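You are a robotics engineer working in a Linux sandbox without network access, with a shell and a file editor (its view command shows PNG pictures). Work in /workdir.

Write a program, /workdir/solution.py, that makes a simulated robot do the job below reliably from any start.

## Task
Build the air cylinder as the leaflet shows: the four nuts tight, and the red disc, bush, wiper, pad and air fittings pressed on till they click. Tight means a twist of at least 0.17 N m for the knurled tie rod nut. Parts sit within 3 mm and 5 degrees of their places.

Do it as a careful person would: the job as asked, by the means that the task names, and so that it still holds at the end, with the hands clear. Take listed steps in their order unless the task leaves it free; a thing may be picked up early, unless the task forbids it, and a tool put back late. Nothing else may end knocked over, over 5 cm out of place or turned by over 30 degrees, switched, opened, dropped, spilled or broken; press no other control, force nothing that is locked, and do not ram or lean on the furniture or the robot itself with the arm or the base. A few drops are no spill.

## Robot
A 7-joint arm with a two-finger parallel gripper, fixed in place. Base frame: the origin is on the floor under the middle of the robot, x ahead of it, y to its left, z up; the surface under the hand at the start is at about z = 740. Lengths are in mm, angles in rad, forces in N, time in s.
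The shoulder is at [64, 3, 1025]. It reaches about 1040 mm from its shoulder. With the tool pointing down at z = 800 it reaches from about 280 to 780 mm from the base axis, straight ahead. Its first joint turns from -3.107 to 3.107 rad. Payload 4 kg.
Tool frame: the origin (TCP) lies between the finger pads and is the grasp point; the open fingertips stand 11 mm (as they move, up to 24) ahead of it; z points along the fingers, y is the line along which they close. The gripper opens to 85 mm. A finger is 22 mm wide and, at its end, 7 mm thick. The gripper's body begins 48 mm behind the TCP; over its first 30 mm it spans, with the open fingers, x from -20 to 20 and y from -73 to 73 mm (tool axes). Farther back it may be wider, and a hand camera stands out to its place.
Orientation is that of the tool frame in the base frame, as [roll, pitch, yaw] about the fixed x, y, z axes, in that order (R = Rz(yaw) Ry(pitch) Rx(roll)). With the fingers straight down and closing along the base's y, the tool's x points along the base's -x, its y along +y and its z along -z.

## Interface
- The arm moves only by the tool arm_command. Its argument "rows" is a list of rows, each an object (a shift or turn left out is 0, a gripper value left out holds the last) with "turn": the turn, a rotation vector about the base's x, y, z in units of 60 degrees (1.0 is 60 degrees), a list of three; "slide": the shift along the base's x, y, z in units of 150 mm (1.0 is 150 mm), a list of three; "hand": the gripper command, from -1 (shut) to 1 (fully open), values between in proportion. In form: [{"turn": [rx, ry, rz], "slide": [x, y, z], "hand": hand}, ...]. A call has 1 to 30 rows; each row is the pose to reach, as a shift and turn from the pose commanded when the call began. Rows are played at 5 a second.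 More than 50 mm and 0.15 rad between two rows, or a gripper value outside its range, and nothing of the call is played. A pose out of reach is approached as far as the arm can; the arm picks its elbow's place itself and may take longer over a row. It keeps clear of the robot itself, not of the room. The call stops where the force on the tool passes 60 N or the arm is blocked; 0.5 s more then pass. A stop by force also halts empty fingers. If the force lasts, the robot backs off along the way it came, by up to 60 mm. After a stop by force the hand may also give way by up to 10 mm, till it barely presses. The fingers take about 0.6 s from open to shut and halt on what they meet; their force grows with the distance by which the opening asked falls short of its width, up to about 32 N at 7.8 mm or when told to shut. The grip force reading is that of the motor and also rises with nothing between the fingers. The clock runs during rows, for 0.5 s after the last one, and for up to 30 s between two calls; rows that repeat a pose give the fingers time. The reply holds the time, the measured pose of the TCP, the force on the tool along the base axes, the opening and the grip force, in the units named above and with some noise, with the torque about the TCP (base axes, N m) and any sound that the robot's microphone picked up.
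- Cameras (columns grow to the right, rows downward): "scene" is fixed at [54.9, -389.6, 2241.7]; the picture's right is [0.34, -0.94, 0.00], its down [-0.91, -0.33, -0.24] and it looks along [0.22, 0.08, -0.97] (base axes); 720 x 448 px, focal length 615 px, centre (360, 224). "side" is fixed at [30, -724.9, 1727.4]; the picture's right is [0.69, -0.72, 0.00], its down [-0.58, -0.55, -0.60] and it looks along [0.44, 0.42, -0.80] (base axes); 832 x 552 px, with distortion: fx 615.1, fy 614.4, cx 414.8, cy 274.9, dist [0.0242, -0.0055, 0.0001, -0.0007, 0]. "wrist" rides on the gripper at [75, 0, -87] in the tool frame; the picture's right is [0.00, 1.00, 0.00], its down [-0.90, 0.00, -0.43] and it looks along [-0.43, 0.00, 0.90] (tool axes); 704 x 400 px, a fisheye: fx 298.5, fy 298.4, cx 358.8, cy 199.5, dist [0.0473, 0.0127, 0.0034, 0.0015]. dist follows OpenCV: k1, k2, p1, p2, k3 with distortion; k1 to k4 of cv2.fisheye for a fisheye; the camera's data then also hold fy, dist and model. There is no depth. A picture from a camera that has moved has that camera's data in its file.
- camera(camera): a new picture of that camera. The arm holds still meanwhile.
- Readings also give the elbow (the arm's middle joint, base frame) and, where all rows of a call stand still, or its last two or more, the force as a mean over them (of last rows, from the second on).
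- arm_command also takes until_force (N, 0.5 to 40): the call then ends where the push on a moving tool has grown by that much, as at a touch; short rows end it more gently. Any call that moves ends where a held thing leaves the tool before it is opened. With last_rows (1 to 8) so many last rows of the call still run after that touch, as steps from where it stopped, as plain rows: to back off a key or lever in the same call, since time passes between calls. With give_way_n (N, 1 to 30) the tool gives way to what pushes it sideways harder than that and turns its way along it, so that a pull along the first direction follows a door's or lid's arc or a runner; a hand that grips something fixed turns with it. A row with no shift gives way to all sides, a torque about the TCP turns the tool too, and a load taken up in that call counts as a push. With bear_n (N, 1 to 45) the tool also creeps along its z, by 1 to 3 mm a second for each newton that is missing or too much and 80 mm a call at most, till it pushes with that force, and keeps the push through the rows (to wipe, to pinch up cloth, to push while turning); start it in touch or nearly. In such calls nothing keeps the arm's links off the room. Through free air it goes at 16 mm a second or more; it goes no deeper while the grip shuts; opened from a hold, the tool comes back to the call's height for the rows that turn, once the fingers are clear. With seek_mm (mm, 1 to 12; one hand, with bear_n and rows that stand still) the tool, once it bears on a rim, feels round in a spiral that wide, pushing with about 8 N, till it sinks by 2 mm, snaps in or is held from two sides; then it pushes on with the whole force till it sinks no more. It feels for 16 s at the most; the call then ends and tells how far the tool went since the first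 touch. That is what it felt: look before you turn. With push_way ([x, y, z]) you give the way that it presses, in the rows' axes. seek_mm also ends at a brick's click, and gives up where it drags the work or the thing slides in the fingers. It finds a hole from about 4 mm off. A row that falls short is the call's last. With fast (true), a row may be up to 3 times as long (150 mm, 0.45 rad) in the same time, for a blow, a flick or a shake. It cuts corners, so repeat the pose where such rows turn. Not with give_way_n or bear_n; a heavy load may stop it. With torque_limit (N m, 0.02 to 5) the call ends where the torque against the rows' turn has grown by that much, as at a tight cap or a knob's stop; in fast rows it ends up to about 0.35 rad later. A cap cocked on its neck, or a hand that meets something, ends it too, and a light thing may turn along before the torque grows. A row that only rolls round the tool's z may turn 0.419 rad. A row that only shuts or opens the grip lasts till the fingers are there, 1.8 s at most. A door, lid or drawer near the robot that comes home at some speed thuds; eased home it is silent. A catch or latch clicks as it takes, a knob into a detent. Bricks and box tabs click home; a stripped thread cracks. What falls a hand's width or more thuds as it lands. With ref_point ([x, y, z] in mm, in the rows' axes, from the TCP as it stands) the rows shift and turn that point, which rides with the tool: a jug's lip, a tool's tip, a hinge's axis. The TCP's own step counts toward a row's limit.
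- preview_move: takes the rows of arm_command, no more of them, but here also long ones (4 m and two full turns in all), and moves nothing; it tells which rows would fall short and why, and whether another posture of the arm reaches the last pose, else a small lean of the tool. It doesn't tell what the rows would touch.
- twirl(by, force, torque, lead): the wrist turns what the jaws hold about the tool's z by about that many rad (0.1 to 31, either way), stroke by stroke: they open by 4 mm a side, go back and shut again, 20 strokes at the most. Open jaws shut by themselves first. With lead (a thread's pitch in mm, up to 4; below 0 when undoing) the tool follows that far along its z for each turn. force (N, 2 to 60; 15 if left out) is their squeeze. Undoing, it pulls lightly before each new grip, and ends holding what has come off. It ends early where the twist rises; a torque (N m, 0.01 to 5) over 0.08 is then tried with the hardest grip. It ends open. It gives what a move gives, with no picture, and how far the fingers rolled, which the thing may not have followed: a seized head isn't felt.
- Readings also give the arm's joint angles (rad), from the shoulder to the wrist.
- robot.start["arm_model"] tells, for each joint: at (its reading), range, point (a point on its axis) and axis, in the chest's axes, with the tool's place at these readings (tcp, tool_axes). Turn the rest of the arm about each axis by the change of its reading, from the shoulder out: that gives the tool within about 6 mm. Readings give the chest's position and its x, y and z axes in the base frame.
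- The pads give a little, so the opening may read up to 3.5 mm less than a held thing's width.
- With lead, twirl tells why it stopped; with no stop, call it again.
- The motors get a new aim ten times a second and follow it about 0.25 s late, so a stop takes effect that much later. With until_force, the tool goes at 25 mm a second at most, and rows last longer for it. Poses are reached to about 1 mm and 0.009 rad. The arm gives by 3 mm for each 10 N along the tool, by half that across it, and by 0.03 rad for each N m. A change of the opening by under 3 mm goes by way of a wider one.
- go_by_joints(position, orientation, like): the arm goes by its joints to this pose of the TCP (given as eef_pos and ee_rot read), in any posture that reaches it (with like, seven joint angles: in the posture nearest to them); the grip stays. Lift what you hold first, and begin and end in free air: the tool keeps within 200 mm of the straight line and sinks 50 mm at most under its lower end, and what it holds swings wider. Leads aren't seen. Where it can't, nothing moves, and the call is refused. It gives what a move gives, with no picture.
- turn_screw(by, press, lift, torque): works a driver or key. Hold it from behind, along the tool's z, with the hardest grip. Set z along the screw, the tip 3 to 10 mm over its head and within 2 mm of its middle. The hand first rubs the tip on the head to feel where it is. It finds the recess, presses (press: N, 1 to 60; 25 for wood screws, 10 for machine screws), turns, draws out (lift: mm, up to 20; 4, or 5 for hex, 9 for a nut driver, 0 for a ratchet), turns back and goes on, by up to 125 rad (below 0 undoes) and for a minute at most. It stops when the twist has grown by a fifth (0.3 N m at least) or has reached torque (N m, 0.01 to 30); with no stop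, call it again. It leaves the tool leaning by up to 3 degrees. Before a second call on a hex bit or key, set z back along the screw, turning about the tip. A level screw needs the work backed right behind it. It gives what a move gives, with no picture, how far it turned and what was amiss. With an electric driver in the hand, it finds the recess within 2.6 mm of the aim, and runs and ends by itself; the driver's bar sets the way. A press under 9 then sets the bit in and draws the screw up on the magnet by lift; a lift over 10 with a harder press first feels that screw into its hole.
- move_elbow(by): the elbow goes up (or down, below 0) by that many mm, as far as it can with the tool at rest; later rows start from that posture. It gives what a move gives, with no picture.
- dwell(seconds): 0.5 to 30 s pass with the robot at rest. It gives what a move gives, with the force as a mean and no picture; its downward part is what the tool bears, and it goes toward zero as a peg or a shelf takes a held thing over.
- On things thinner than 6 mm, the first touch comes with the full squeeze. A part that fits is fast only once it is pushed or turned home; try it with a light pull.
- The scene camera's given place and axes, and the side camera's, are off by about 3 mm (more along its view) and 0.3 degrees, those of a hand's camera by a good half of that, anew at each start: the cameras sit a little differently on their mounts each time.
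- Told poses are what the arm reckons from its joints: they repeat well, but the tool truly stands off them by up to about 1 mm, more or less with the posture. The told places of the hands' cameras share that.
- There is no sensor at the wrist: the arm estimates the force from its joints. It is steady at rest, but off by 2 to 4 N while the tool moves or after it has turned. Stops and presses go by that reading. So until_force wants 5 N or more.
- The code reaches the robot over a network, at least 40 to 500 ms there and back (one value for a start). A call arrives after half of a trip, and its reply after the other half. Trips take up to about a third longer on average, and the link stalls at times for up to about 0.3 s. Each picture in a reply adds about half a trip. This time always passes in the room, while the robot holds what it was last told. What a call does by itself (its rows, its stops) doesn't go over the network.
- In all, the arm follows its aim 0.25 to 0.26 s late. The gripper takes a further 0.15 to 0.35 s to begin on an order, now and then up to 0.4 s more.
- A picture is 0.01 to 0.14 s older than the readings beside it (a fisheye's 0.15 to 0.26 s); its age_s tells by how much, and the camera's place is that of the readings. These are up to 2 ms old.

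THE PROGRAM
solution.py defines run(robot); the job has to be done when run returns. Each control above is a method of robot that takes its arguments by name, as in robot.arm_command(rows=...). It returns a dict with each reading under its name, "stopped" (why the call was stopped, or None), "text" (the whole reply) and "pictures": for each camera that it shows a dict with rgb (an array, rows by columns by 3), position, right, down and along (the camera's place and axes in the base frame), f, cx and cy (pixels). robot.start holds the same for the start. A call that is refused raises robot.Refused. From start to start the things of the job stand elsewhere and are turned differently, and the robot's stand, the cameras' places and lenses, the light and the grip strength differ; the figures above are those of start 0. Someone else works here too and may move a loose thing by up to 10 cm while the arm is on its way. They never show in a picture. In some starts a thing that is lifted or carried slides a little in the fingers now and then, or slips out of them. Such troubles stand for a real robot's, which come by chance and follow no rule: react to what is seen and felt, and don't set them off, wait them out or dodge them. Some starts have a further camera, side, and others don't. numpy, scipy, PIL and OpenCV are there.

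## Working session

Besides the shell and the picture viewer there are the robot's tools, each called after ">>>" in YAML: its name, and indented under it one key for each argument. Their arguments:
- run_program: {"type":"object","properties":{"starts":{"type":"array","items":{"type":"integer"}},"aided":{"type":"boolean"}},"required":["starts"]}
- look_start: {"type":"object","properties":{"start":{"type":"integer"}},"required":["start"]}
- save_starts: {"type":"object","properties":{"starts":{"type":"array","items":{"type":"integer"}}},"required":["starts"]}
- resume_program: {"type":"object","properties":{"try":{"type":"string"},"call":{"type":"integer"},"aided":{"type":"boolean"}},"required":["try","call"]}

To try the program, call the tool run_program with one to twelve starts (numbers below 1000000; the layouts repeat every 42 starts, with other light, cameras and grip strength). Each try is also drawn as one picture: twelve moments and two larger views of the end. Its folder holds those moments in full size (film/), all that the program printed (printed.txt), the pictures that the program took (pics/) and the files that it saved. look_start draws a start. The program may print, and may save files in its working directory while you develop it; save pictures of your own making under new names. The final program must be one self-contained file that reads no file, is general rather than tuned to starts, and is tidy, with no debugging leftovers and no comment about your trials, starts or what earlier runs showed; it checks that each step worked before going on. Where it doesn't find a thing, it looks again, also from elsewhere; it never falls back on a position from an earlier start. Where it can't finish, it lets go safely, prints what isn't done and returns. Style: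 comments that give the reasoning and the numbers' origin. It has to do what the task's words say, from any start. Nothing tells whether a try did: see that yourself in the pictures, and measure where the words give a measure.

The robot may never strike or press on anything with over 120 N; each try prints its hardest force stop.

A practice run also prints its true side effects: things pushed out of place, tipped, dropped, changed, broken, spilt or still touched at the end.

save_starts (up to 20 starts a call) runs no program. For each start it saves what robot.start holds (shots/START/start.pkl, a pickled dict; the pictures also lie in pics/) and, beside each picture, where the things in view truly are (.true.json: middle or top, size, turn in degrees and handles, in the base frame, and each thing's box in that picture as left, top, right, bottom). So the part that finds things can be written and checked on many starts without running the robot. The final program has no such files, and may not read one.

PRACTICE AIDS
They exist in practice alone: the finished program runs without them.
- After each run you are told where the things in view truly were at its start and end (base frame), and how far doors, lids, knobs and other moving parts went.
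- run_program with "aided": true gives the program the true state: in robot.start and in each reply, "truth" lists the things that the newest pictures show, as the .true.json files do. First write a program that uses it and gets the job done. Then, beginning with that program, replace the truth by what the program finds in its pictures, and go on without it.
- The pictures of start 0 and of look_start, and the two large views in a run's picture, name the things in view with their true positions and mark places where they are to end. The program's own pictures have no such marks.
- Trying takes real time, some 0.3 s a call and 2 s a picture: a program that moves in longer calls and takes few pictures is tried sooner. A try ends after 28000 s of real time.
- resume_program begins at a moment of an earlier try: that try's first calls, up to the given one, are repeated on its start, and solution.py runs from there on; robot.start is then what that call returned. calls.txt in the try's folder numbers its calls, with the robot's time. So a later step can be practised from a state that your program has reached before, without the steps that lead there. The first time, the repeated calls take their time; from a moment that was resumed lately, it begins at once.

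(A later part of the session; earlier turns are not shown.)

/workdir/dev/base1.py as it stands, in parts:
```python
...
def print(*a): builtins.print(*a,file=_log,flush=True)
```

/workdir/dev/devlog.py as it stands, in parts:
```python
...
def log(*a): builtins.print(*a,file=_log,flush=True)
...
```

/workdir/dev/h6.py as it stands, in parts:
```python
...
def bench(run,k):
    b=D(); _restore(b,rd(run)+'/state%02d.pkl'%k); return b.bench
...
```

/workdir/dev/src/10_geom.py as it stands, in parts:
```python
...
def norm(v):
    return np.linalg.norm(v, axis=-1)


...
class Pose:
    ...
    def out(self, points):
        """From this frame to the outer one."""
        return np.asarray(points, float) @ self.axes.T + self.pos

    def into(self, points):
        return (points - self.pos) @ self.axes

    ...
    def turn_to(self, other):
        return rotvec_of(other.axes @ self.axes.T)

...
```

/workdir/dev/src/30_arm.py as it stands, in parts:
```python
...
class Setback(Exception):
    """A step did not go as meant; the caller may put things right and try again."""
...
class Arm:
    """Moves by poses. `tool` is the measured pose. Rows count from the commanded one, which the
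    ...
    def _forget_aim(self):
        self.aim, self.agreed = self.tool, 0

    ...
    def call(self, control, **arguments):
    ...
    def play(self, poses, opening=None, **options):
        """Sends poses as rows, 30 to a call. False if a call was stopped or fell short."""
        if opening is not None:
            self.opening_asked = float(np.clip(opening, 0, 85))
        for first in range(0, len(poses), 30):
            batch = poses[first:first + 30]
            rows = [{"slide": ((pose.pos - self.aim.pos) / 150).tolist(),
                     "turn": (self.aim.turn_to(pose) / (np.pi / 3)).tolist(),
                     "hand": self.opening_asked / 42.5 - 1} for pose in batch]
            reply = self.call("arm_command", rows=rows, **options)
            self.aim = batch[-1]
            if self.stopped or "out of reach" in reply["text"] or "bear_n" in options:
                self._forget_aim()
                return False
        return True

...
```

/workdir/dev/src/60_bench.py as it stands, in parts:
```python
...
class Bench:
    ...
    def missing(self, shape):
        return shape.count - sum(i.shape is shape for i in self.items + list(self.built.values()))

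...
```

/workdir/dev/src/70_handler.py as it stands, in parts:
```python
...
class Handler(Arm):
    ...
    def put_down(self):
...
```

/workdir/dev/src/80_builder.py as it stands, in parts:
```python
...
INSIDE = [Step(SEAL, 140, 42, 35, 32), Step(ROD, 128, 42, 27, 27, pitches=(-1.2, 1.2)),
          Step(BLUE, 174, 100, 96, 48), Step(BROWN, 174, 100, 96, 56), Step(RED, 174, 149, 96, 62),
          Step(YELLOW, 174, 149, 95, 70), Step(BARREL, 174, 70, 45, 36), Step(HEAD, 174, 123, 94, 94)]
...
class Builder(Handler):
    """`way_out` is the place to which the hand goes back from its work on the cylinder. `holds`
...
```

>>> run_program:
  starts: [8,11,15,16,19,20,21,24,25,26]
  aided: true

```text
start 8: the program ran to its end; ended at 1189 s after 560 calls; force stops 0; side effects: none; picture: runs/040_start8/film.png
truly, at the start (base frame, mm): barrel seal middle [396.0, 546.0, 742.0], turned -49.0 degrees; piston rod middle [483.0, 119.0, 808.0], turned -38.0 degrees; piston seal middle [311.0, 569.0, 752.0], turned -44.0 degrees; sensor ring middle [258.0, 619.0, 751.0], turned -45.0 degrees; cushion ring middle [253.0, 469.0, 750.0], turned -51.0 degrees; cylinder barrel middle [510.0, 420.0, 772.0], turned -144.0 degrees; cylinder head middle [791.0, 184.0, 758.0], turned -142.0 degrees; retaining disc middle [311.0, 431.0, 752.0], turned -45.0 degrees; knurled tie rod nut middle [498.0, 523.0, 751.0], turned -54.0 degrees; knurled tie rod nut middle [600.0, 271.0, 751.0], turned -24.0 degrees; knurled tie rod nut middle [227.0, 359.0, 751.0], turned -66.0 degrees; knurled tie rod nut middle [320.0, 291.0, 751.0], turned 142.0 degrees; rod bush middle [733.0, 13.0, 752.0], turned 133.0 degrees; rod wiper ring middle [115.0, 456.0, 744.0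], turned -75.0 degrees; pressure pad middle [290.0, 200.0, 752.0], turned 105.0 degrees; air fitting middle [403.0, 250.0, 755.0], turned 178.0 degrees
truly, at the end (base frame, mm): barrel seal middle [467.0, 325.0, 774.0], turned -108.0 degrees; piston rod middle [466.0, 325.0, 835.0], turned -38.0 degrees; piston seal middle [466.0, 325.0, 792.0], turned -37.0 degrees; sensor ring middle [466.0, 325.0, 799.0], turned -45.0 degrees; cushion ring middle [467.0, 325.0, 813.0], turned -118.0 degrees; cylinder barrel middle [466.0, 325.0, 808.0], turned -173.0 degrees; cylinder head middle [477.0, 315.0, 852.0], turned -45.0 degrees; retaining disc middle [466.0, 325.0, 806.0], turned -45.0 degrees; knurled tie rod nut middle [424.0, 325.0, 869.0], turned -117.0 degrees; knurled tie rod nut middle [467.0, 368.0, 869.0], turned -96.0 degrees; knurled tie rod nut middle [509.0, 325.0, 869.0], turned -75.0 degrees; knurled tie rod nut middle [467.0, 283.0, 869.0], turned 132.0 degrees; rod bush middle [466.0, 326.0, 866.0], turned 149.0 degrees; rod wiper ring middle [466.0, 326.0, 882.0], turned -59.0 degrees; pressure pad middle [466.0, 325.0, 903.0], turned 103.0 degrees; air fitting middle [507.0, 284.0, 863.0], turned 120.0 degrees

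start 11: the program ran to its end; ended at 1434 s after 612 calls; force stops 0; side effects: none; picture: runs/040_start11/film.png
truly, at the start (base frame, mm): barrel seal middle [474.0, -321.0, 747.0], turned -105.0 degrees; piston rod middle [190.0, -333.0, 756.0], turned -2.0 degrees; piston seal middle [563.0, -272.0, 750.0], turned -138.0 degrees; sensor ring middle [670.0, -249.0, 743.0], turned -157.0 degrees; cushion ring middle [440.0, -162.0, 743.0], turned -147.0 degrees; cylinder barrel middle [16.0, -499.0, 772.0], turned 110.0 degrees; cylinder head middle [164.0, -704.0, 758.0], turned -48.0 degrees; retaining disc middle [428.0, -241.0, 752.0], turned -139.0 degrees; knurled tie rod nut middle [223.0, -292.0, 751.0], turned 39.0 degrees; knurled tie rod nut middle [175.0, -264.0, 751.0], turned 94.0 degrees; knurled tie rod nut middle [206.0, -579.0, 751.0], turned -22.0 degrees; knurled tie rod nut middle [56.0, -718.0, 751.0], turned 7.0 degrees; rod bush middle [443.0, -415.0, 752.0], turned -124.0 degrees; rod wiper ring middle [523.0, -199.0, 744.0], turned -114.0 degrees; pressure pad middle [474.0, -76.0, 752.0], turned 17.0 degrees; air fitting middle [275.0, -454.0, 765.0], turned 137.0 degrees
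truly, at the end (base frame, mm): barrel seal middle [326.0, -396.0, 774.0], turned -87.0 degrees; piston rod middle [325.0, -396.0, 835.0], turned -113.0 degrees; piston seal middle [325.0, -396.0, 792.0], turned 134.0 degrees; sensor ring middle [325.0, -396.0, 799.0], turned -153.0 degrees; cushion ring middle [325.0, -396.0, 813.0], turned 171.0 degrees; cylinder barrel middle [326.0, -396.0, 808.0], turned 110.0 degrees; cylinder head middle [315.0, -406.0, 852.0], turned -136.0 degrees; retaining disc middle [325.0, -396.0, 806.0], turned -136.0 degrees; knurled tie rod nut middle [325.0, -438.0, 869.0], turned 36.0 degrees; knurled tie rod nut middle [368.0, -396.0, 869.0], turned 55.0 degrees; knurled tie rod nut middle [325.0, -354.0, 869.0], turned 155.0 degrees; knurled tie rod nut middle [283.0, -396.0, 869.0], turned 23.0 degrees; rod bush middle [325.0, -396.0, 866.0], turned -109.0 degrees; rod wiper ring middle [326.0, -396.0, 882.0], turned -119.0 degrees; pressure pad middle [325.0, -396.0, 903.0], turned 16.0 degrees; air fitting middle [284.0, -436.0, 863.0], turned -88.0 degrees

start 15: the program ran to its end; ended at 1291 s after 537 calls; force stops 0; side effects: none; picture: runs/040_start15/film.png
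truly, at the start (base frame, mm): barrel seal middle [549.0, 140.0, 748.0], turned -86.0 degrees; piston rod middle [310.0, -178.0, 808.0], turned 94.0 degrees; piston seal middle [664.0, 72.0, 744.0], turned -88.0 degrees; sensor ring middle [647.0, 240.0, 743.0], turned -87.0 degrees; cushion ring middle [403.0, 135.0, 743.0], turned -66.0 degrees; cylinder barrel middle [355.0, -42.0, 772.0], turned 39.0 degrees; cylinder head middle [375.0, -292.0, 758.0], turned -108.0 degrees; retaining disc middle [475.0, 85.0, 752.0], turned -90.0 degrees; knurled tie rod nut middle [418.0, 298.0, 751.0], turned -2.0 degrees; knurled tie rod nut middle [615.0, -132.0, 751.0], turned 44.0 degrees; knurled tie rod nut middle [386.0, -437.0, 751.0], turned -102.0 degrees; knurled tie rod nut middle [585.0, -320.0, 751.0], turned 123.0 degrees; rod bush middle [639.0, -360.0, 752.0], turned 120.0 degrees; rod wiper ring middle [365.0, 198.0, 744.0], turned -71.0 degrees; pressure pad middle [374.0, 61.0, 752.0], turned 34.0 degrees; air fitting middle [517.0, -433.0, 755.0], turned 153.0 degrees
truly, at the end (base frame, mm): barrel seal middle [510.0, -100.0, 774.0], turned -131.0 degrees; piston rod middle [510.0, -100.0, 835.0], turned 107.0 degrees; piston seal middle [510.0, -99.0, 792.0], turned -118.0 degrees; sensor ring middle [510.0, -100.0, 799.0], turned -85.0 degrees; cushion ring middle [510.0, -100.0, 813.0], turned -108.0 degrees; cylinder barrel middle [510.0, -99.0, 808.0], turned 37.0 degrees; cylinder head middle [510.0, -114.0, 852.0], turned -90.0 degrees; retaining disc middle [510.0, -100.0, 806.0], turned -79.0 degrees; knurled tie rod nut middle [480.0, -70.0, 869.0], turned -10.0 degrees; knurled tie rod nut middle [540.0, -70.0, 869.0], turned -6.0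 degrees; knurled tie rod nut middle [540.0, -130.0, 869.0], turned -113.0 degrees; knurled tie rod nut middle [480.0, -130.0, 869.0], turned 117.0 degrees; rod bush middle [510.0, -99.0, 866.0], turned 133.0 degrees; rod wiper ring middle [510.0, -99.0, 882.0], turned -73.0 degrees; pressure pad middle [510.0, -100.0, 903.0], turned 34.0 degrees; air fitting middle [509.0, -157.0, 863.0], turned 150.0 degrees

start 16: the program ran to its end; ended at 277 s after 144 calls; force stops 0; side effects: cy seal on the floor; picture: runs/040_start16/film.png
truly, at the start (base frame, mm): barrel seal middle [592.0, 47.0, 748.0], turned -91.0 degrees; piston rod middle [586.0, -114.0, 808.0], turned 109.0 degrees; piston seal middle [564.0, 143.0, 752.0], turned -108.0 degrees; sensor ring middle [611.0, 223.0, 743.0], turned -97.0 degrees; cushion ring middle [428.0, 105.0, 743.0], turned -82.0 degrees; cylinder barrel middle [315.0, -306.0, 772.0], turned -108.0 degrees; cylinder head middle [624.0, -471.0, 758.0], turned 110.0 degrees; retaining disc middle [475.0, 35.0, 752.0], turned -90.0 degrees; knurled tie rod nut middle [382.0, -131.0, 751.0], turned 140.0 degrees; knurled tie rod nut middle [350.0, -430.0, 751.0], turned 147.0 degrees; knurled tie rod nut middle [552.0, -303.0, 751.0], turned -60.0 degrees; knurled tie rod nut middle [533.0, -27.0, 751.0], turned -37.0 degrees; rod bush middle [615.0, -372.0, 752.0], turned -4.0 degrees; rod wiper ring middle [419.0, 186.0, 744.0], turned -71.0 degrees; pressure pad middle [493.0, 258.0, 752.0], turned 178.0 degrees; air fitting middle [399.0, -519.0, 755.0], turned -31.0 degrees
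truly, at the end (base frame, mm): barrel seal middle [475.0, 1288.0, 29.0], turned -93.0 degrees; piston rod middle [586.0, -114.0, 808.0], turned 109.0 degrees; piston seal middle [564.0, 143.0, 752.0], turned -108.0 degrees; sensor ring middle [611.0, 223.0, 743.0], turned -97.0 degrees; cushion ring middle [428.0, 105.0, 743.0], turned -82.0 degrees; cylinder barrel middle [315.0, -306.0, 772.0], turned -108.0 degrees; cylinder head middle [624.0, -471.0, 758.0], turned 110.0 degrees; retaining disc middle [475.0, 35.0, 752.0], turned -90.0 degrees; knurled tie rod nut middle [382.0, -131.0, 751.0], turned 140.0 degrees; knurled tie rod nut middle [350.0, -430.0, 751.0], turned 147.0 degrees; knurled tie rod nut middle [552.0, -303.0, 751.0], turned -60.0 degrees; knurled tie rod nut middle [533.0, -27.0, 751.0], turned -37.0 degrees; rod bush middle [615.0, -372.0, 752.0], turned -4.0 degrees; rod wiper ring middle [419.0, 186.0, 744.0], turned -71.0 degrees; pressure pad middle [493.0, 258.0, 752.0], turned 178.0 degrees; air fitting middle [399.0, -519.0, 755.0], turned -31.0 degrees
Stopped: the barrel seal is nowhere to be seen.
Not done: fit barrel seal (1), fit piston rod (1), fit piston seal (1), fit sensor ring (1), fit retaining disc (1), fit cushion ring (1), fit cylinder barrel (1), fit cylinder head (1), fit tie rod nut (4), tighten tie rod nut (4), retighten tie rod nut (4), fit rod bush (1), fit rod wiper ring (1), fit pressure pad (1), fit air fitting (2).

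start 19: the program ran to its end; ended at 1408 s after 562 calls; force stops 0; side effects: none; picture: runs/040_start19/film.png
truly, at the start (base frame, mm): barrel seal middle [639.0, 19.0, 742.0], turned -75.0 degrees; piston rod middle [626.0, -307.0, 808.0], turned 123.0 degrees; piston seal middle [555.0, 176.0, 752.0], turned -69.0 degrees; sensor ring middle [638.0, 235.0, 743.0], turned -100.0 degrees; cushion ring middle [361.0, 107.0, 743.0], turned -102.0 degrees; cylinder barrel middle [640.0, -98.0, 772.0], turned 149.0 degrees; cylinder head middle [623.0, -508.0, 758.0], turned 164.0 degrees; retaining disc middle [475.0, 35.0, 752.0], turned -90.0 degrees; knurled tie rod nut middle [418.0, -48.0, 751.0], turned -4.0 degrees; knurled tie rod nut middle [404.0, -265.0, 751.0], turned -27.0 degrees; knurled tie rod nut middle [378.0, -183.0, 751.0], turned -149.0 degrees; knurled tie rod nut middle [353.0, -69.0, 751.0], turned 132.0 degrees; rod bush middle [373.0, -445.0, 752.0], turned 159.0 degrees; rod wiper ring middle [414.0, 167.0, 744.0], turned -97.0 degrees; pressure pad middle [343.0, -273.0, 752.0], turned 7.0 degrees; air fitting middle [513.0, -350.0, 755.0], turned 35.0 degrees
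truly, at the end (base frame, mm): barrel seal middle [510.0, -150.0, 774.0], turned -74.0 degrees; piston rod middle [510.0, -150.0, 835.0], turned -121.0 degrees; piston seal middle [510.0, -150.0, 792.0], turned 46.0 degrees; sensor ring middle [510.0, -149.0, 799.0], turned -103.0 degrees; cushion ring middle [510.0, -150.0, 813.0], turned -144.0 degrees; cylinder barrel middle [510.0, -150.0, 808.0], turned 147.0 degrees; cylinder head middle [510.0, -164.0, 852.0], turned -90.0 degrees; retaining disc middle [510.0, -150.0, 806.0], turned -90.0 degrees; knurled tie rod nut middle [480.0, -180.0, 869.0], turned -10.0 degrees; knurled tie rod nut middle [540.0, -180.0, 869.0], turned -28.0 degrees; knurled tie rod nut middle [540.0, -120.0, 869.0], turned -156.0 degrees; knurled tie rod nut middle [480.0, -120.0, 869.0], turned 119.0 degrees; rod bush middle [510.0, -149.0, 866.0], turned -169.0 degrees; rod wiper ring middle [510.0, -149.0, 882.0], turned -99.0 degrees; pressure pad middle [510.0, -150.0, 903.0], turned 9.0 degrees; air fitting middle [510.0, -92.0, 778.0], turned -83.0 degrees

start 20: the program ran to its end; ended at 1377 s after 588 calls; force stops 0; side effects: none; picture: runs/040_start20/film.png
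truly, at the start (base frame, mm): barrel seal middle [438.0, 517.0, 746.0], turned -35.0 degrees; piston rod middle [404.0, 267.0, 808.0], turned -22.0 degrees; piston seal middle [339.0, 600.0, 752.0], turned -44.0 degrees; sensor ring middle [269.0, 655.0, 748.0], turned -45.0 degrees; cushion ring middle [279.0, 339.0, 743.0], turned -72.0 degrees; cylinder barrel middle [616.0, 297.0, 772.0], turned -9.0 degrees; cylinder head middle [578.0, 48.0, 758.0], turned 108.0 degrees; retaining disc middle [347.0, 472.0, 752.0], turned -47.0 degrees; knurled tie rod nut middle [499.0, 196.0, 751.0], turned 85.0 degrees; knurled tie rod nut middle [351.0, 329.0, 751.0], turned -75.0 degrees; knurled tie rod nut middle [459.0, 114.0, 751.0], turned -42.0 degrees; knurled tie rod nut middle [723.0, 158.0, 751.0], turned 102.0 degrees; rod bush middle [756.0, 247.0, 752.0], turned -158.0 degrees; rod wiper ring middle [207.0, 534.0, 744.0], turned -69.0 degrees; pressure pad middle [175.0, 438.0, 752.0], turned -145.0 degrees; air fitting middle [684.0, 332.0, 755.0], turned 125.0 degrees
truly, at the end (base frame, mm): barrel seal middle [502.0, 361.0, 774.0], turned -37.0 degrees; piston rod middle [502.0, 361.0, 835.0], turned -21.0 degrees; piston seal middle [502.0, 360.0, 792.0], turned -42.0 degrees; sensor ring middle [502.0, 361.0, 799.0], turned -87.0 degrees; cushion ring middle [502.0, 361.0, 813.0], turned -123.0 degrees; cylinder barrel middle [502.0, 360.0, 808.0], turned -12.0 degrees; cylinder head middle [512.0, 350.0, 852.0], turned -46.0 degrees; retaining disc middle [502.0, 361.0, 806.0], turned -55.0 degrees; knurled tie rod nut middle [502.0, 318.0, 869.0], turned 76.0 degrees; knurled tie rod nut middle [502.0, 403.0, 869.0], turned -111.0 degrees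; knurled tie rod nut middle [544.0, 361.0, 869.0], turned -46.0 degrees; knurled tie rod nut middle [460.0, 361.0, 869.0], turned 100.0 degrees; rod bush middle [502.0, 361.0, 866.0], turned -175.0 degrees; rod wiper ring middle [502.0, 361.0, 882.0], turned -68.0 degrees; pressure pad middle [502.0, 361.0, 903.0], turned -146.0 degrees; air fitting middle [542.0, 319.0, 863.0], turned 124.0 degrees

start 21: the program ran to its end; ended at 1442 s after 560 calls; force stops 0; side effects: none; picture: runs/040_start21/film.png
truly, at the start (base frame, mm): barrel seal middle [576.0, -17.0, 746.0], turned -92.0 degrees; piston rod middle [606.0, -296.0, 808.0], turned 9.0 degrees; piston seal middle [600.0, 144.0, 749.0], turned -107.0 degrees; sensor ring middle [609.0, 223.0, 743.0], turned -95.0 degrees; cushion ring middle [361.0, 116.0, 743.0], turned -69.0 degrees; cylinder barrel middle [366.0, -323.0, 772.0], turned -66.0 degrees; cylinder head middle [588.0, -463.0, 758.0], turned 106.0 degrees; retaining disc middle [475.0, 35.0, 752.0], turned -90.0 degrees; knurled tie rod nut middle [419.0, 16.0, 751.0], turned 2.0 degrees; knurled tie rod nut middle [394.0, -215.0, 751.0], turned 22.0 degrees; knurled tie rod nut middle [396.0, -148.0, 751.0], turned 150.0 degrees; knurled tie rod nut middle [450.0, -245.0, 752.0], turned -28.0 degrees; rod bush middle [627.0, -222.0, 752.0], turned 20.0 degrees; rod wiper ring middle [532.0, 178.0, 744.0], turned -113.0 degrees; pressure pad middle [342.0, 16.0, 752.0], turned -30.0 degrees; air fitting middle [512.0, -561.0, 755.0], turned 67.0 degrees
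truly, at the end (base frame, mm): barrel seal middle [510.0, -150.0, 774.0], turned -92.0 degrees; piston rod middle [510.0, -149.0, 835.0], turned 29.0 degrees; piston seal middle [510.0, -149.0, 792.0], turned -84.0 degrees; sensor ring middle [510.0, -150.0, 799.0], turned -99.0 degrees; cushion ring middle [510.0, -150.0, 813.0], turned -110.0 degrees; cylinder barrel middle [510.0, -150.0, 808.0], turned -66.0 degrees; cylinder head middle [510.0, -164.0, 852.0], turned -90.0 degrees; retaining disc middle [510.0, -149.0, 806.0], turned -80.0 degrees; knurled tie rod nut middle [480.0, -120.0, 869.0], turned -9.0 degrees; knurled tie rod nut middle [540.0, -180.0, 869.0], turned 23.0 degrees; knurled tie rod nut middle [480.0, -180.0, 869.0], turned 101.0 degrees; knurled tie rod nut middle [540.0, -120.0, 869.0], turned -53.0 degrees; rod bush middle [510.0, -149.0, 866.0], turned 51.0 degrees; rod wiper ring middle [510.0, -149.0, 882.0], turned 166.0 degrees; pressure pad middle [510.0, -149.0, 903.0], turned -32.0 degrees; air fitting middle [510.0, -207.0, 863.0], turned 67.0 degrees

start 24: the program ran to its end; ended at 1346 s after 602 calls; force stops 0; side effects: none; picture: runs/040_start24/film.png
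truly, at the start (base frame, mm): barrel seal middle [381.0, 564.0, 750.0], turned -40.0 degrees; piston rod middle [704.0, 355.0, 808.0], turned 162.0 degrees; piston seal middle [270.0, 651.0, 751.0], turned -45.0 degrees; sensor ring middle [343.0, 733.0, 743.0], turned -26.0 degrees; cushion ring middle [190.0, 474.0, 743.0], turned -30.0 degrees; cylinder barrel middle [481.0, 582.0, 772.0], turned -23.0 degrees; cylinder head middle [808.0, 296.0, 758.0], turned 160.0 degrees; retaining disc middle [311.0, 502.0, 752.0], turned -45.0 degrees; knurled tie rod nut middle [597.0, 448.0, 751.0], turned -2.0 degrees; knurled tie rod nut middle [527.0, 476.0, 751.0], turned 16.0 degrees; knurled tie rod nut middle [340.0, 371.0, 751.0], turned -2.0 degrees; knurled tie rod nut middle [323.0, 280.0, 751.0], turned 56.0 degrees; rod bush middle [607.0, 322.0, 752.0], turned 138.0 degrees; rod wiper ring middle [130.0, 506.0, 744.0], turned -34.0 degrees; pressure pad middle [249.0, 435.0, 752.0], turned -111.0 degrees; air fitting middle [368.0, 190.0, 755.0], turned 111.0 degrees
truly, at the end (base frame, mm): barrel seal middle [466.0, 396.0, 774.0], turned -40.0 degrees; piston rod middle [467.0, 396.0, 836.0], turned 131.0 degrees; piston seal middle [466.0, 396.0, 792.0], turned -145.0 degrees; sensor ring middle [467.0, 396.0, 799.0], turned -32.0 degrees; cushion ring middle [467.0, 396.0, 813.0], turned -69.0 degrees; cylinder barrel middle [466.0, 396.0, 808.0], turned -72.0 degrees; cylinder head middle [477.0, 386.0, 852.0], turned -45.0 degrees; retaining disc middle [467.0, 396.0, 806.0], turned -58.0 degrees; knurled tie rod nut middle [424.0, 396.0, 869.0], turned -25.0 degrees; knurled tie rod nut middle [467.0, 438.0, 869.0], turned -69.0 degrees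; knurled tie rod nut middle [467.0, 354.0, 869.0], turned -32.0 degrees; knurled tie rod nut middle [509.0, 396.0, 869.0], turned 29.0 degrees; rod bush middle [467.0, 397.0, 866.0], turned 151.0 degrees; rod wiper ring middle [467.0, 397.0, 882.0], turned -31.0 degrees; pressure pad middle [467.0, 396.0, 903.0], turned -111.0 degrees; air fitting middle [507.0, 355.0, 863.0], turned 111.0 degrees

start 25: the program ran to its end; ended at 1284 s after 569 calls; force stops 0; side effects: none; picture: runs/040_start25/film.png
truly, at the start (base frame, mm): barrel seal middle [593.0, 36.0, 746.0], turned -93.0 degrees; piston rod middle [623.0, -145.0, 808.0], turned -164.0 degrees; piston seal middle [640.0, 201.0, 744.0], turned -103.0 degrees; sensor ring middle [635.0, 283.0, 743.0], turned -82.0 degrees; cushion ring middle [375.0, 158.0, 743.0], turned -95.0 degrees; cylinder barrel middle [626.0, -251.0, 772.0], turned -60.0 degrees; cylinder head middle [665.0, -425.0, 758.0], turned 164.0 degrees; retaining disc middle [475.0, 85.0, 752.0], turned -90.0 degrees; knurled tie rod nut middle [372.0, -210.0, 751.0], turned 19.0 degrees; knurled tie rod nut middle [520.0, -275.0, 751.0], turned 39.0 degrees; knurled tie rod nut middle [329.0, 3.0, 751.0], turned 88.0 degrees; knurled tie rod nut middle [310.0, -458.0, 751.0], turned 176.0 degrees; rod bush middle [336.0, -313.0, 752.0], turned 22.0 degrees; rod wiper ring middle [393.0, 239.0, 744.0], turned -105.0 degrees; pressure pad middle [448.0, -206.0, 752.0], turned -136.0 degrees; air fitting middle [307.0, -214.0, 755.0], turned -110.0 degrees
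truly, at the end (base frame, mm): barrel seal middle [510.0, -100.0, 774.0], turned -104.0 degrees; piston rod middle [510.0, -100.0, 836.0], turned -164.0 degrees; piston seal middle [510.0, -100.0, 792.0], turned -95.0 degrees; sensor ring middle [510.0, -100.0, 799.0], turned -77.0 degrees; cushion ring middle [510.0, -100.0, 813.0], turned -136.0 degrees; cylinder barrel middle [510.0, -100.0, 808.0], turned -59.0 degrees; cylinder head middle [510.0, -114.0, 852.0], turned -90.0 degrees; retaining disc middle [510.0, -100.0, 806.0], turned -91.0 degrees; knurled tie rod nut middle [540.0, -130.0, 869.0], turned 27.0 degrees; knurled tie rod nut middle [540.0, -70.0, 869.0], turned 103.0 degrees; knurled tie rod nut middle [480.0, -130.0, 869.0], turned 90.0 degrees; knurled tie rod nut middle [480.0, -70.0, 869.0], turned 169.0 degrees; rod bush middle [510.0, -99.0, 866.0], turned 39.0 degrees; rod wiper ring middle [510.0, -99.0, 882.0], turned -105.0 degrees; pressure pad middle [510.0, -100.0, 903.0], turned -148.0 degrees; air fitting middle [510.0, -157.0, 863.0], turned -108.0 degrees

start 26: the program ran to its end; ended at 1202 s after 543 calls; force stops 0; side effects: none; picture: runs/040_start26/film.png
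truly, at the start (base frame, mm): barrel seal middle [594.0, 179.0, 748.0], turned -90.0 degrees; piston rod middle [358.0, -188.0, 808.0], turned 130.0 degrees; piston seal middle [611.0, 291.0, 744.0], turned -89.0 degrees; sensor ring middle [513.0, 397.0, 743.0], turned -91.0 degrees; cushion ring middle [353.0, 136.0, 743.0], turned -85.0 degrees; cylinder barrel middle [599.0, -204.0, 772.0], turned 173.0 degrees; cylinder head middle [516.0, -400.0, 758.0], turned 13.0 degrees; retaining disc middle [476.0, 180.0, 752.0], turned -86.0 degrees; knurled tie rod nut middle [593.0, -134.0, 751.0], turned 34.0 degrees; knurled tie rod nut middle [606.0, -79.0, 751.0], turned 147.0 degrees; knurled tie rod nut middle [408.0, 149.0, 751.0], turned 86.0 degrees; knurled tie rod nut middle [733.0, -208.0, 751.0], turned -66.0 degrees; rod bush middle [318.0, 15.0, 752.0], turned 49.0 degrees; rod wiper ring middle [397.0, 343.0, 744.0], turned -121.0 degrees; pressure pad middle [393.0, -26.0, 752.0], turned -32.0 degrees; air fitting middle [615.0, -357.0, 755.0], turned 90.0 degrees
truly, at the end (base frame, mm): barrel seal middle [510.0, 0.0, 774.0], turned -105.0 degrees; piston rod middle [510.0, 0.0, 835.0], turned 102.0 degrees; piston seal middle [510.0, 0.0, 792.0], turned -123.0 degrees; sensor ring middle [510.0, 0.0, 799.0], turned -92.0 degrees; cushion ring middle [510.0, 0.0, 813.0], turned -45.0 degrees; cylinder barrel middle [510.0, 1.0, 808.0], turned 171.0 degrees; cylinder head middle [510.0, -15.0, 852.0], turned -91.0 degrees; retaining disc middle [510.0, 0.0, 806.0], turned -83.0 degrees; knurled tie rod nut middle [540.0, -30.0, 869.0], turned 16.0 degrees; knurled tie rod nut middle [540.0, 30.0, 869.0], turned 124.0 degrees; knurled tie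 rod nut middle [480.0, -30.0, 869.0], turned 77.0 degrees; knurled tie rod nut middle [480.0, 30.0, 869.0], turned -84.0 degrees; rod bush middle [510.0, 0.0, 866.0], turned 65.0 degrees; rod wiper ring middle [510.0, 0.0, 882.0], turned -121.0 degrees; pressure pad middle [510.0, 0.0, 903.0], turned -59.0 degrees; air fitting middle [510.0, 58.0, 778.0], turned 90.0 degrees
```

```bash
cd /workdir/dev; ./sm 040 400; ./lf 040_start16 'JOB 0' 'JOB 1' | cut -c1-170 | head -24
```

```text
040_start11 snaps 6 tight 4 1:hold2 2:5seen 9:[(stopped in row 1: the held thing left the tool)]
040_start15 snaps 6 tight 4 2:5seen
040_start16 snaps 0 tight 0 0:thud 0:[(stopped in row 11: the held thing left the tool)] 0:thud, thud 0:thud
040_start19 snaps 6 tight 4 2:6seen
040_start20 snaps 6 tight 4 1:hold1 3:[the sensor ring could not be got between the fingers] 23:hold1
040_start21 snaps 6 tight 4 2:5seen
040_start24 snaps 6 tight 4 2:5seen 5:[the cushion ring is not where it was] 6:[(stopped in row 9: the held thing left the tool)]
040_start25 snaps 6 tight 4 0:[the barrel seal could not be got between the fingers] 2:[(stopped in row 16: the held thing left the tool)] 2:2seen 10:[(stopped in row 7: the held thing left the tool)]
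040_start26 snaps 6 tight 4 2:5seen 23:5pecks
040_start8 snaps 6 tight 4 7:[(stopped in row 18: the held thing left the tool)] 23:5pecks
JOB 0 fit barrel seal after call 43 real 189
 #44 14 [613.2, 47.6, 851.2] y2.88 l0.05 -0.19 o 70.0 0.1 t 100.4 
 TRUTH [592.0, 47.0, 748.0] fix [ 81.2 196.7] foot 0.0 tilt 13 yaw -91.0
 recheck barrel seal 1 [592.23 46.8 748.19] moved [ 0.54 -0.25 0. ] tilt 11.5 s 0.84 False
 #46 4 [599.1, 46.6, 782.7] y2.87 l0.05 -0.19 o 70.0 0.0 t 102.8 
 TRUTH [592.0, 47.0, 748.0] fix [ 81.2 196.7] foot 0.0 tilt 13 yaw -91.0
 recheck barrel seal 2 [592.19 46.89 748.19] moved [-0.04 0.1 0. ] tilt 11.5 s 0.81 False
 #48 4 until=6 [595.7, 46.4, 765.2] y2.87 l0.05 -0.19 o 70.0 0.0 t 105.2 
 #49 2 [596.1, 46.3, 766.3] y2.88 l0.06 -0.19 o 56.8 21.0 t 106.6 
HELD barrel seal [ 0.44 0. 20.52] pitch 0.003
 #50 3 [601.8, 46.6, 794.7] y2.87 l0.05 -0.19 o 56.8 21.0 t 107.8 
 #51 16 [553.0, -85.8, 914.7] y2.06 l0.02 -0.07 o 44.0 0.0 t 111.0 stopped in row 11: the held thing left the tool ['heard: thud']
SETBACK the arm did not get through (stopped in row 11: the held thing left the tool)
 #52 2 [553.5, -84.1, 914.5] y2.06 l0.02 -0.07 o 44.0 0.0 t 112.0 
 #53 2 [553.5, -84.1, 914.5] y2.06 l0.02 -0.07 o 68.0 0.0 t 113.4 ['heard: thud, thud']
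 #54 11 [504.4, -133.0, 949.4] y1.34 l-0.00 -0.45 o 85.2 0.1 t 116.2 ['heard: thud']
 TRUTH [475.0, 1288.0, 29.0] fix [ -35.9 1437.7] foot -748.0 tilt 90 yaw -93.0
 #56 7 [641.1, -49.7, 949.1] y1.53 l0.00 -0.44 o 85.2 0.0 t 118.6 
 TRUTH [475.0, 1288.0, 29.0] fix [ -35.9 1437.7] foot -748.0 tilt 90 yaw -93.0
 #58 6 [520.6, 44.2, 948.8] y1.73 l-0.00 -0.44 o 85.2 0.2 t 120.7 
 TRUTH [475.0, 1288.0, 29.0] fix [ -35.9 1437.7] foot -748.0 tilt 90 yaw -93.0
 find barrel seal 0.08/0.09@500,-101,34,0 0.02/0.12@501,-100,42,34
 find barrel seal 
 find barrel seal 
```

```bash
cd /workdir/dev; ./lf 040_start24 'JOB 5' 'HELD cush' | grep -v '^ #' | cut -c1-140 | head -8
cat > x9.py <<'E'

# dev: let go mid-carry, to exercise the recovery
_rng=[None]; _dropped=set(); _in_insert=[False]
_follow=Arm.follow; _insert=Builder.insert; _build=Builder.build
def _ins2(self,step):
    if _rng[0] is None: _rng[0]=np.random.default_rng(int(abs(self.bench.fixture.pos[0])*1e4)+SEED)
    if step not in _dropped:
        _dropped.add(step); _in_insert[0]=_rng[0].random()<(P_IN if step in INSIDE else 1)
    return _insert(self,step)
def _fol(self,poses,opening=None):
    if not _in_insert[0]: return _follow(self,poses,opening)
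    _in_insert[0]=False; poses=poses[:26]; k=int(len(poses)*_rng[0].uniform(.35,.9)); poses=(poses+poses[-1:]*4)[:k+5]
    rows=[{"slide":((p.pos-self.aim.pos)/150).tolist(),"turn":(self.aim.turn_to(p)/(np.pi/3)).tolist(),"hand":(self.shape.width+8 if i>=k else self.opening_asked)/42.5-1} for i,p in enumerate(poses)]
    self.call('arm_command',rows=rows); self._forget_aim()
    log('DROP',self.shape.name,self.bench.fixture.into(poses[min(k+1,len(poses)-1)].out(self.held.pos)).round())
    raise Setback('dropped on purpose')
def _bld(self):
    while self.jobs:
        try: _build(self)
        except (Defeat,Setback) as e:
            step=self.jobs[0][1]; log('GIVEUP',step.shape.name,e)
            if step in INSIDE: raise
            self.jobs=[j for j in self.jobs if j[1] is not step]; step.shape.count-=1
            if self.shape: self.put_down()
            self.bench.items=[i for i in self.bench.items if i.shape is not step.shape or self.bench.missing(step.shape)>=0 or any(norm(i.middle-f.middle)<15 for f in self.bench.first_items)]
Arm.follow=_fol; Builder.insert=_ins2; Builder.build=_bld
Builder.retighten=Builder.tighten=lambda s,step:None
SEED=0; P_IN=.35
E
cat > dr <<'E'
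#!/usr/bin/env python
import sys,glob,re
for d in sorted(glob.glob('/workdir/runs/%s*'%sys.argv[1])):
    print(d.split('/')[-1]); J=re.split(r'\n(?=JOB)',open(d+'/log.txt').read())
    for j in J:
        if 'DROP' not in j: continue
        a=j[j.index('DROP'):]; n=a.count(' pic\n'); sb=[s[:45] for s in re.findall(r'SETBACK (?:the )?(.*)',a)[1:]]; g=re.findall('GIVEUP (.*)',a)
        name=a.split('\n')[0][5:].split(' [')[0]; sb=[s.replace(name+' ','') for s in sb]
        h=[m for m in re.findall(r'TRUTH .*? fix (.*) yaw',a.split('HELD')[0])]
        bad=sb or g or n>16 or 'LEANT' in a
        if bad or sys.argv[2:]: print('  ',j.split()[1],re.sub(' +',' ',a.split('\n')[0][5:]),'->',re.sub(' +',' ',h[-1]) if h else '?','pics',n,sb[:4],len(sb),g or '')
    print('   drops',sum('DROP' in j for j in J))
E
chmod +x dr; ./mk x9.py
```

```text
JOB 5 fit cushion ring after call 169 real 373
 TRUTH [190.0, 474.0, 743.0] fix [-141.1 250.3] foot 0.0 tilt 0 yaw -30.0
 recheck cushion ring 1 [189.02 474.74 743.04] moved [-0.54 -0.08 0. ] tilt 0.0 s 0.82 False
 TRUTH [121.0, 449.0, 743.0] fix [-207.6 281.4] foot 0.0 tilt 0 yaw -26.0
 recheck cushion ring 2 [188.94 474.64 743.04] moved [-0.08 -0.1 0. ] tilt 0.0 s 0.44 True
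 find cushion ring 
SETBACK the cushion ring is not where it was
 TRUTH [121.0, 449.0, 743.0] fix [-207.6 281.4] foot 0.0 tilt 0 yaw -26.0
```

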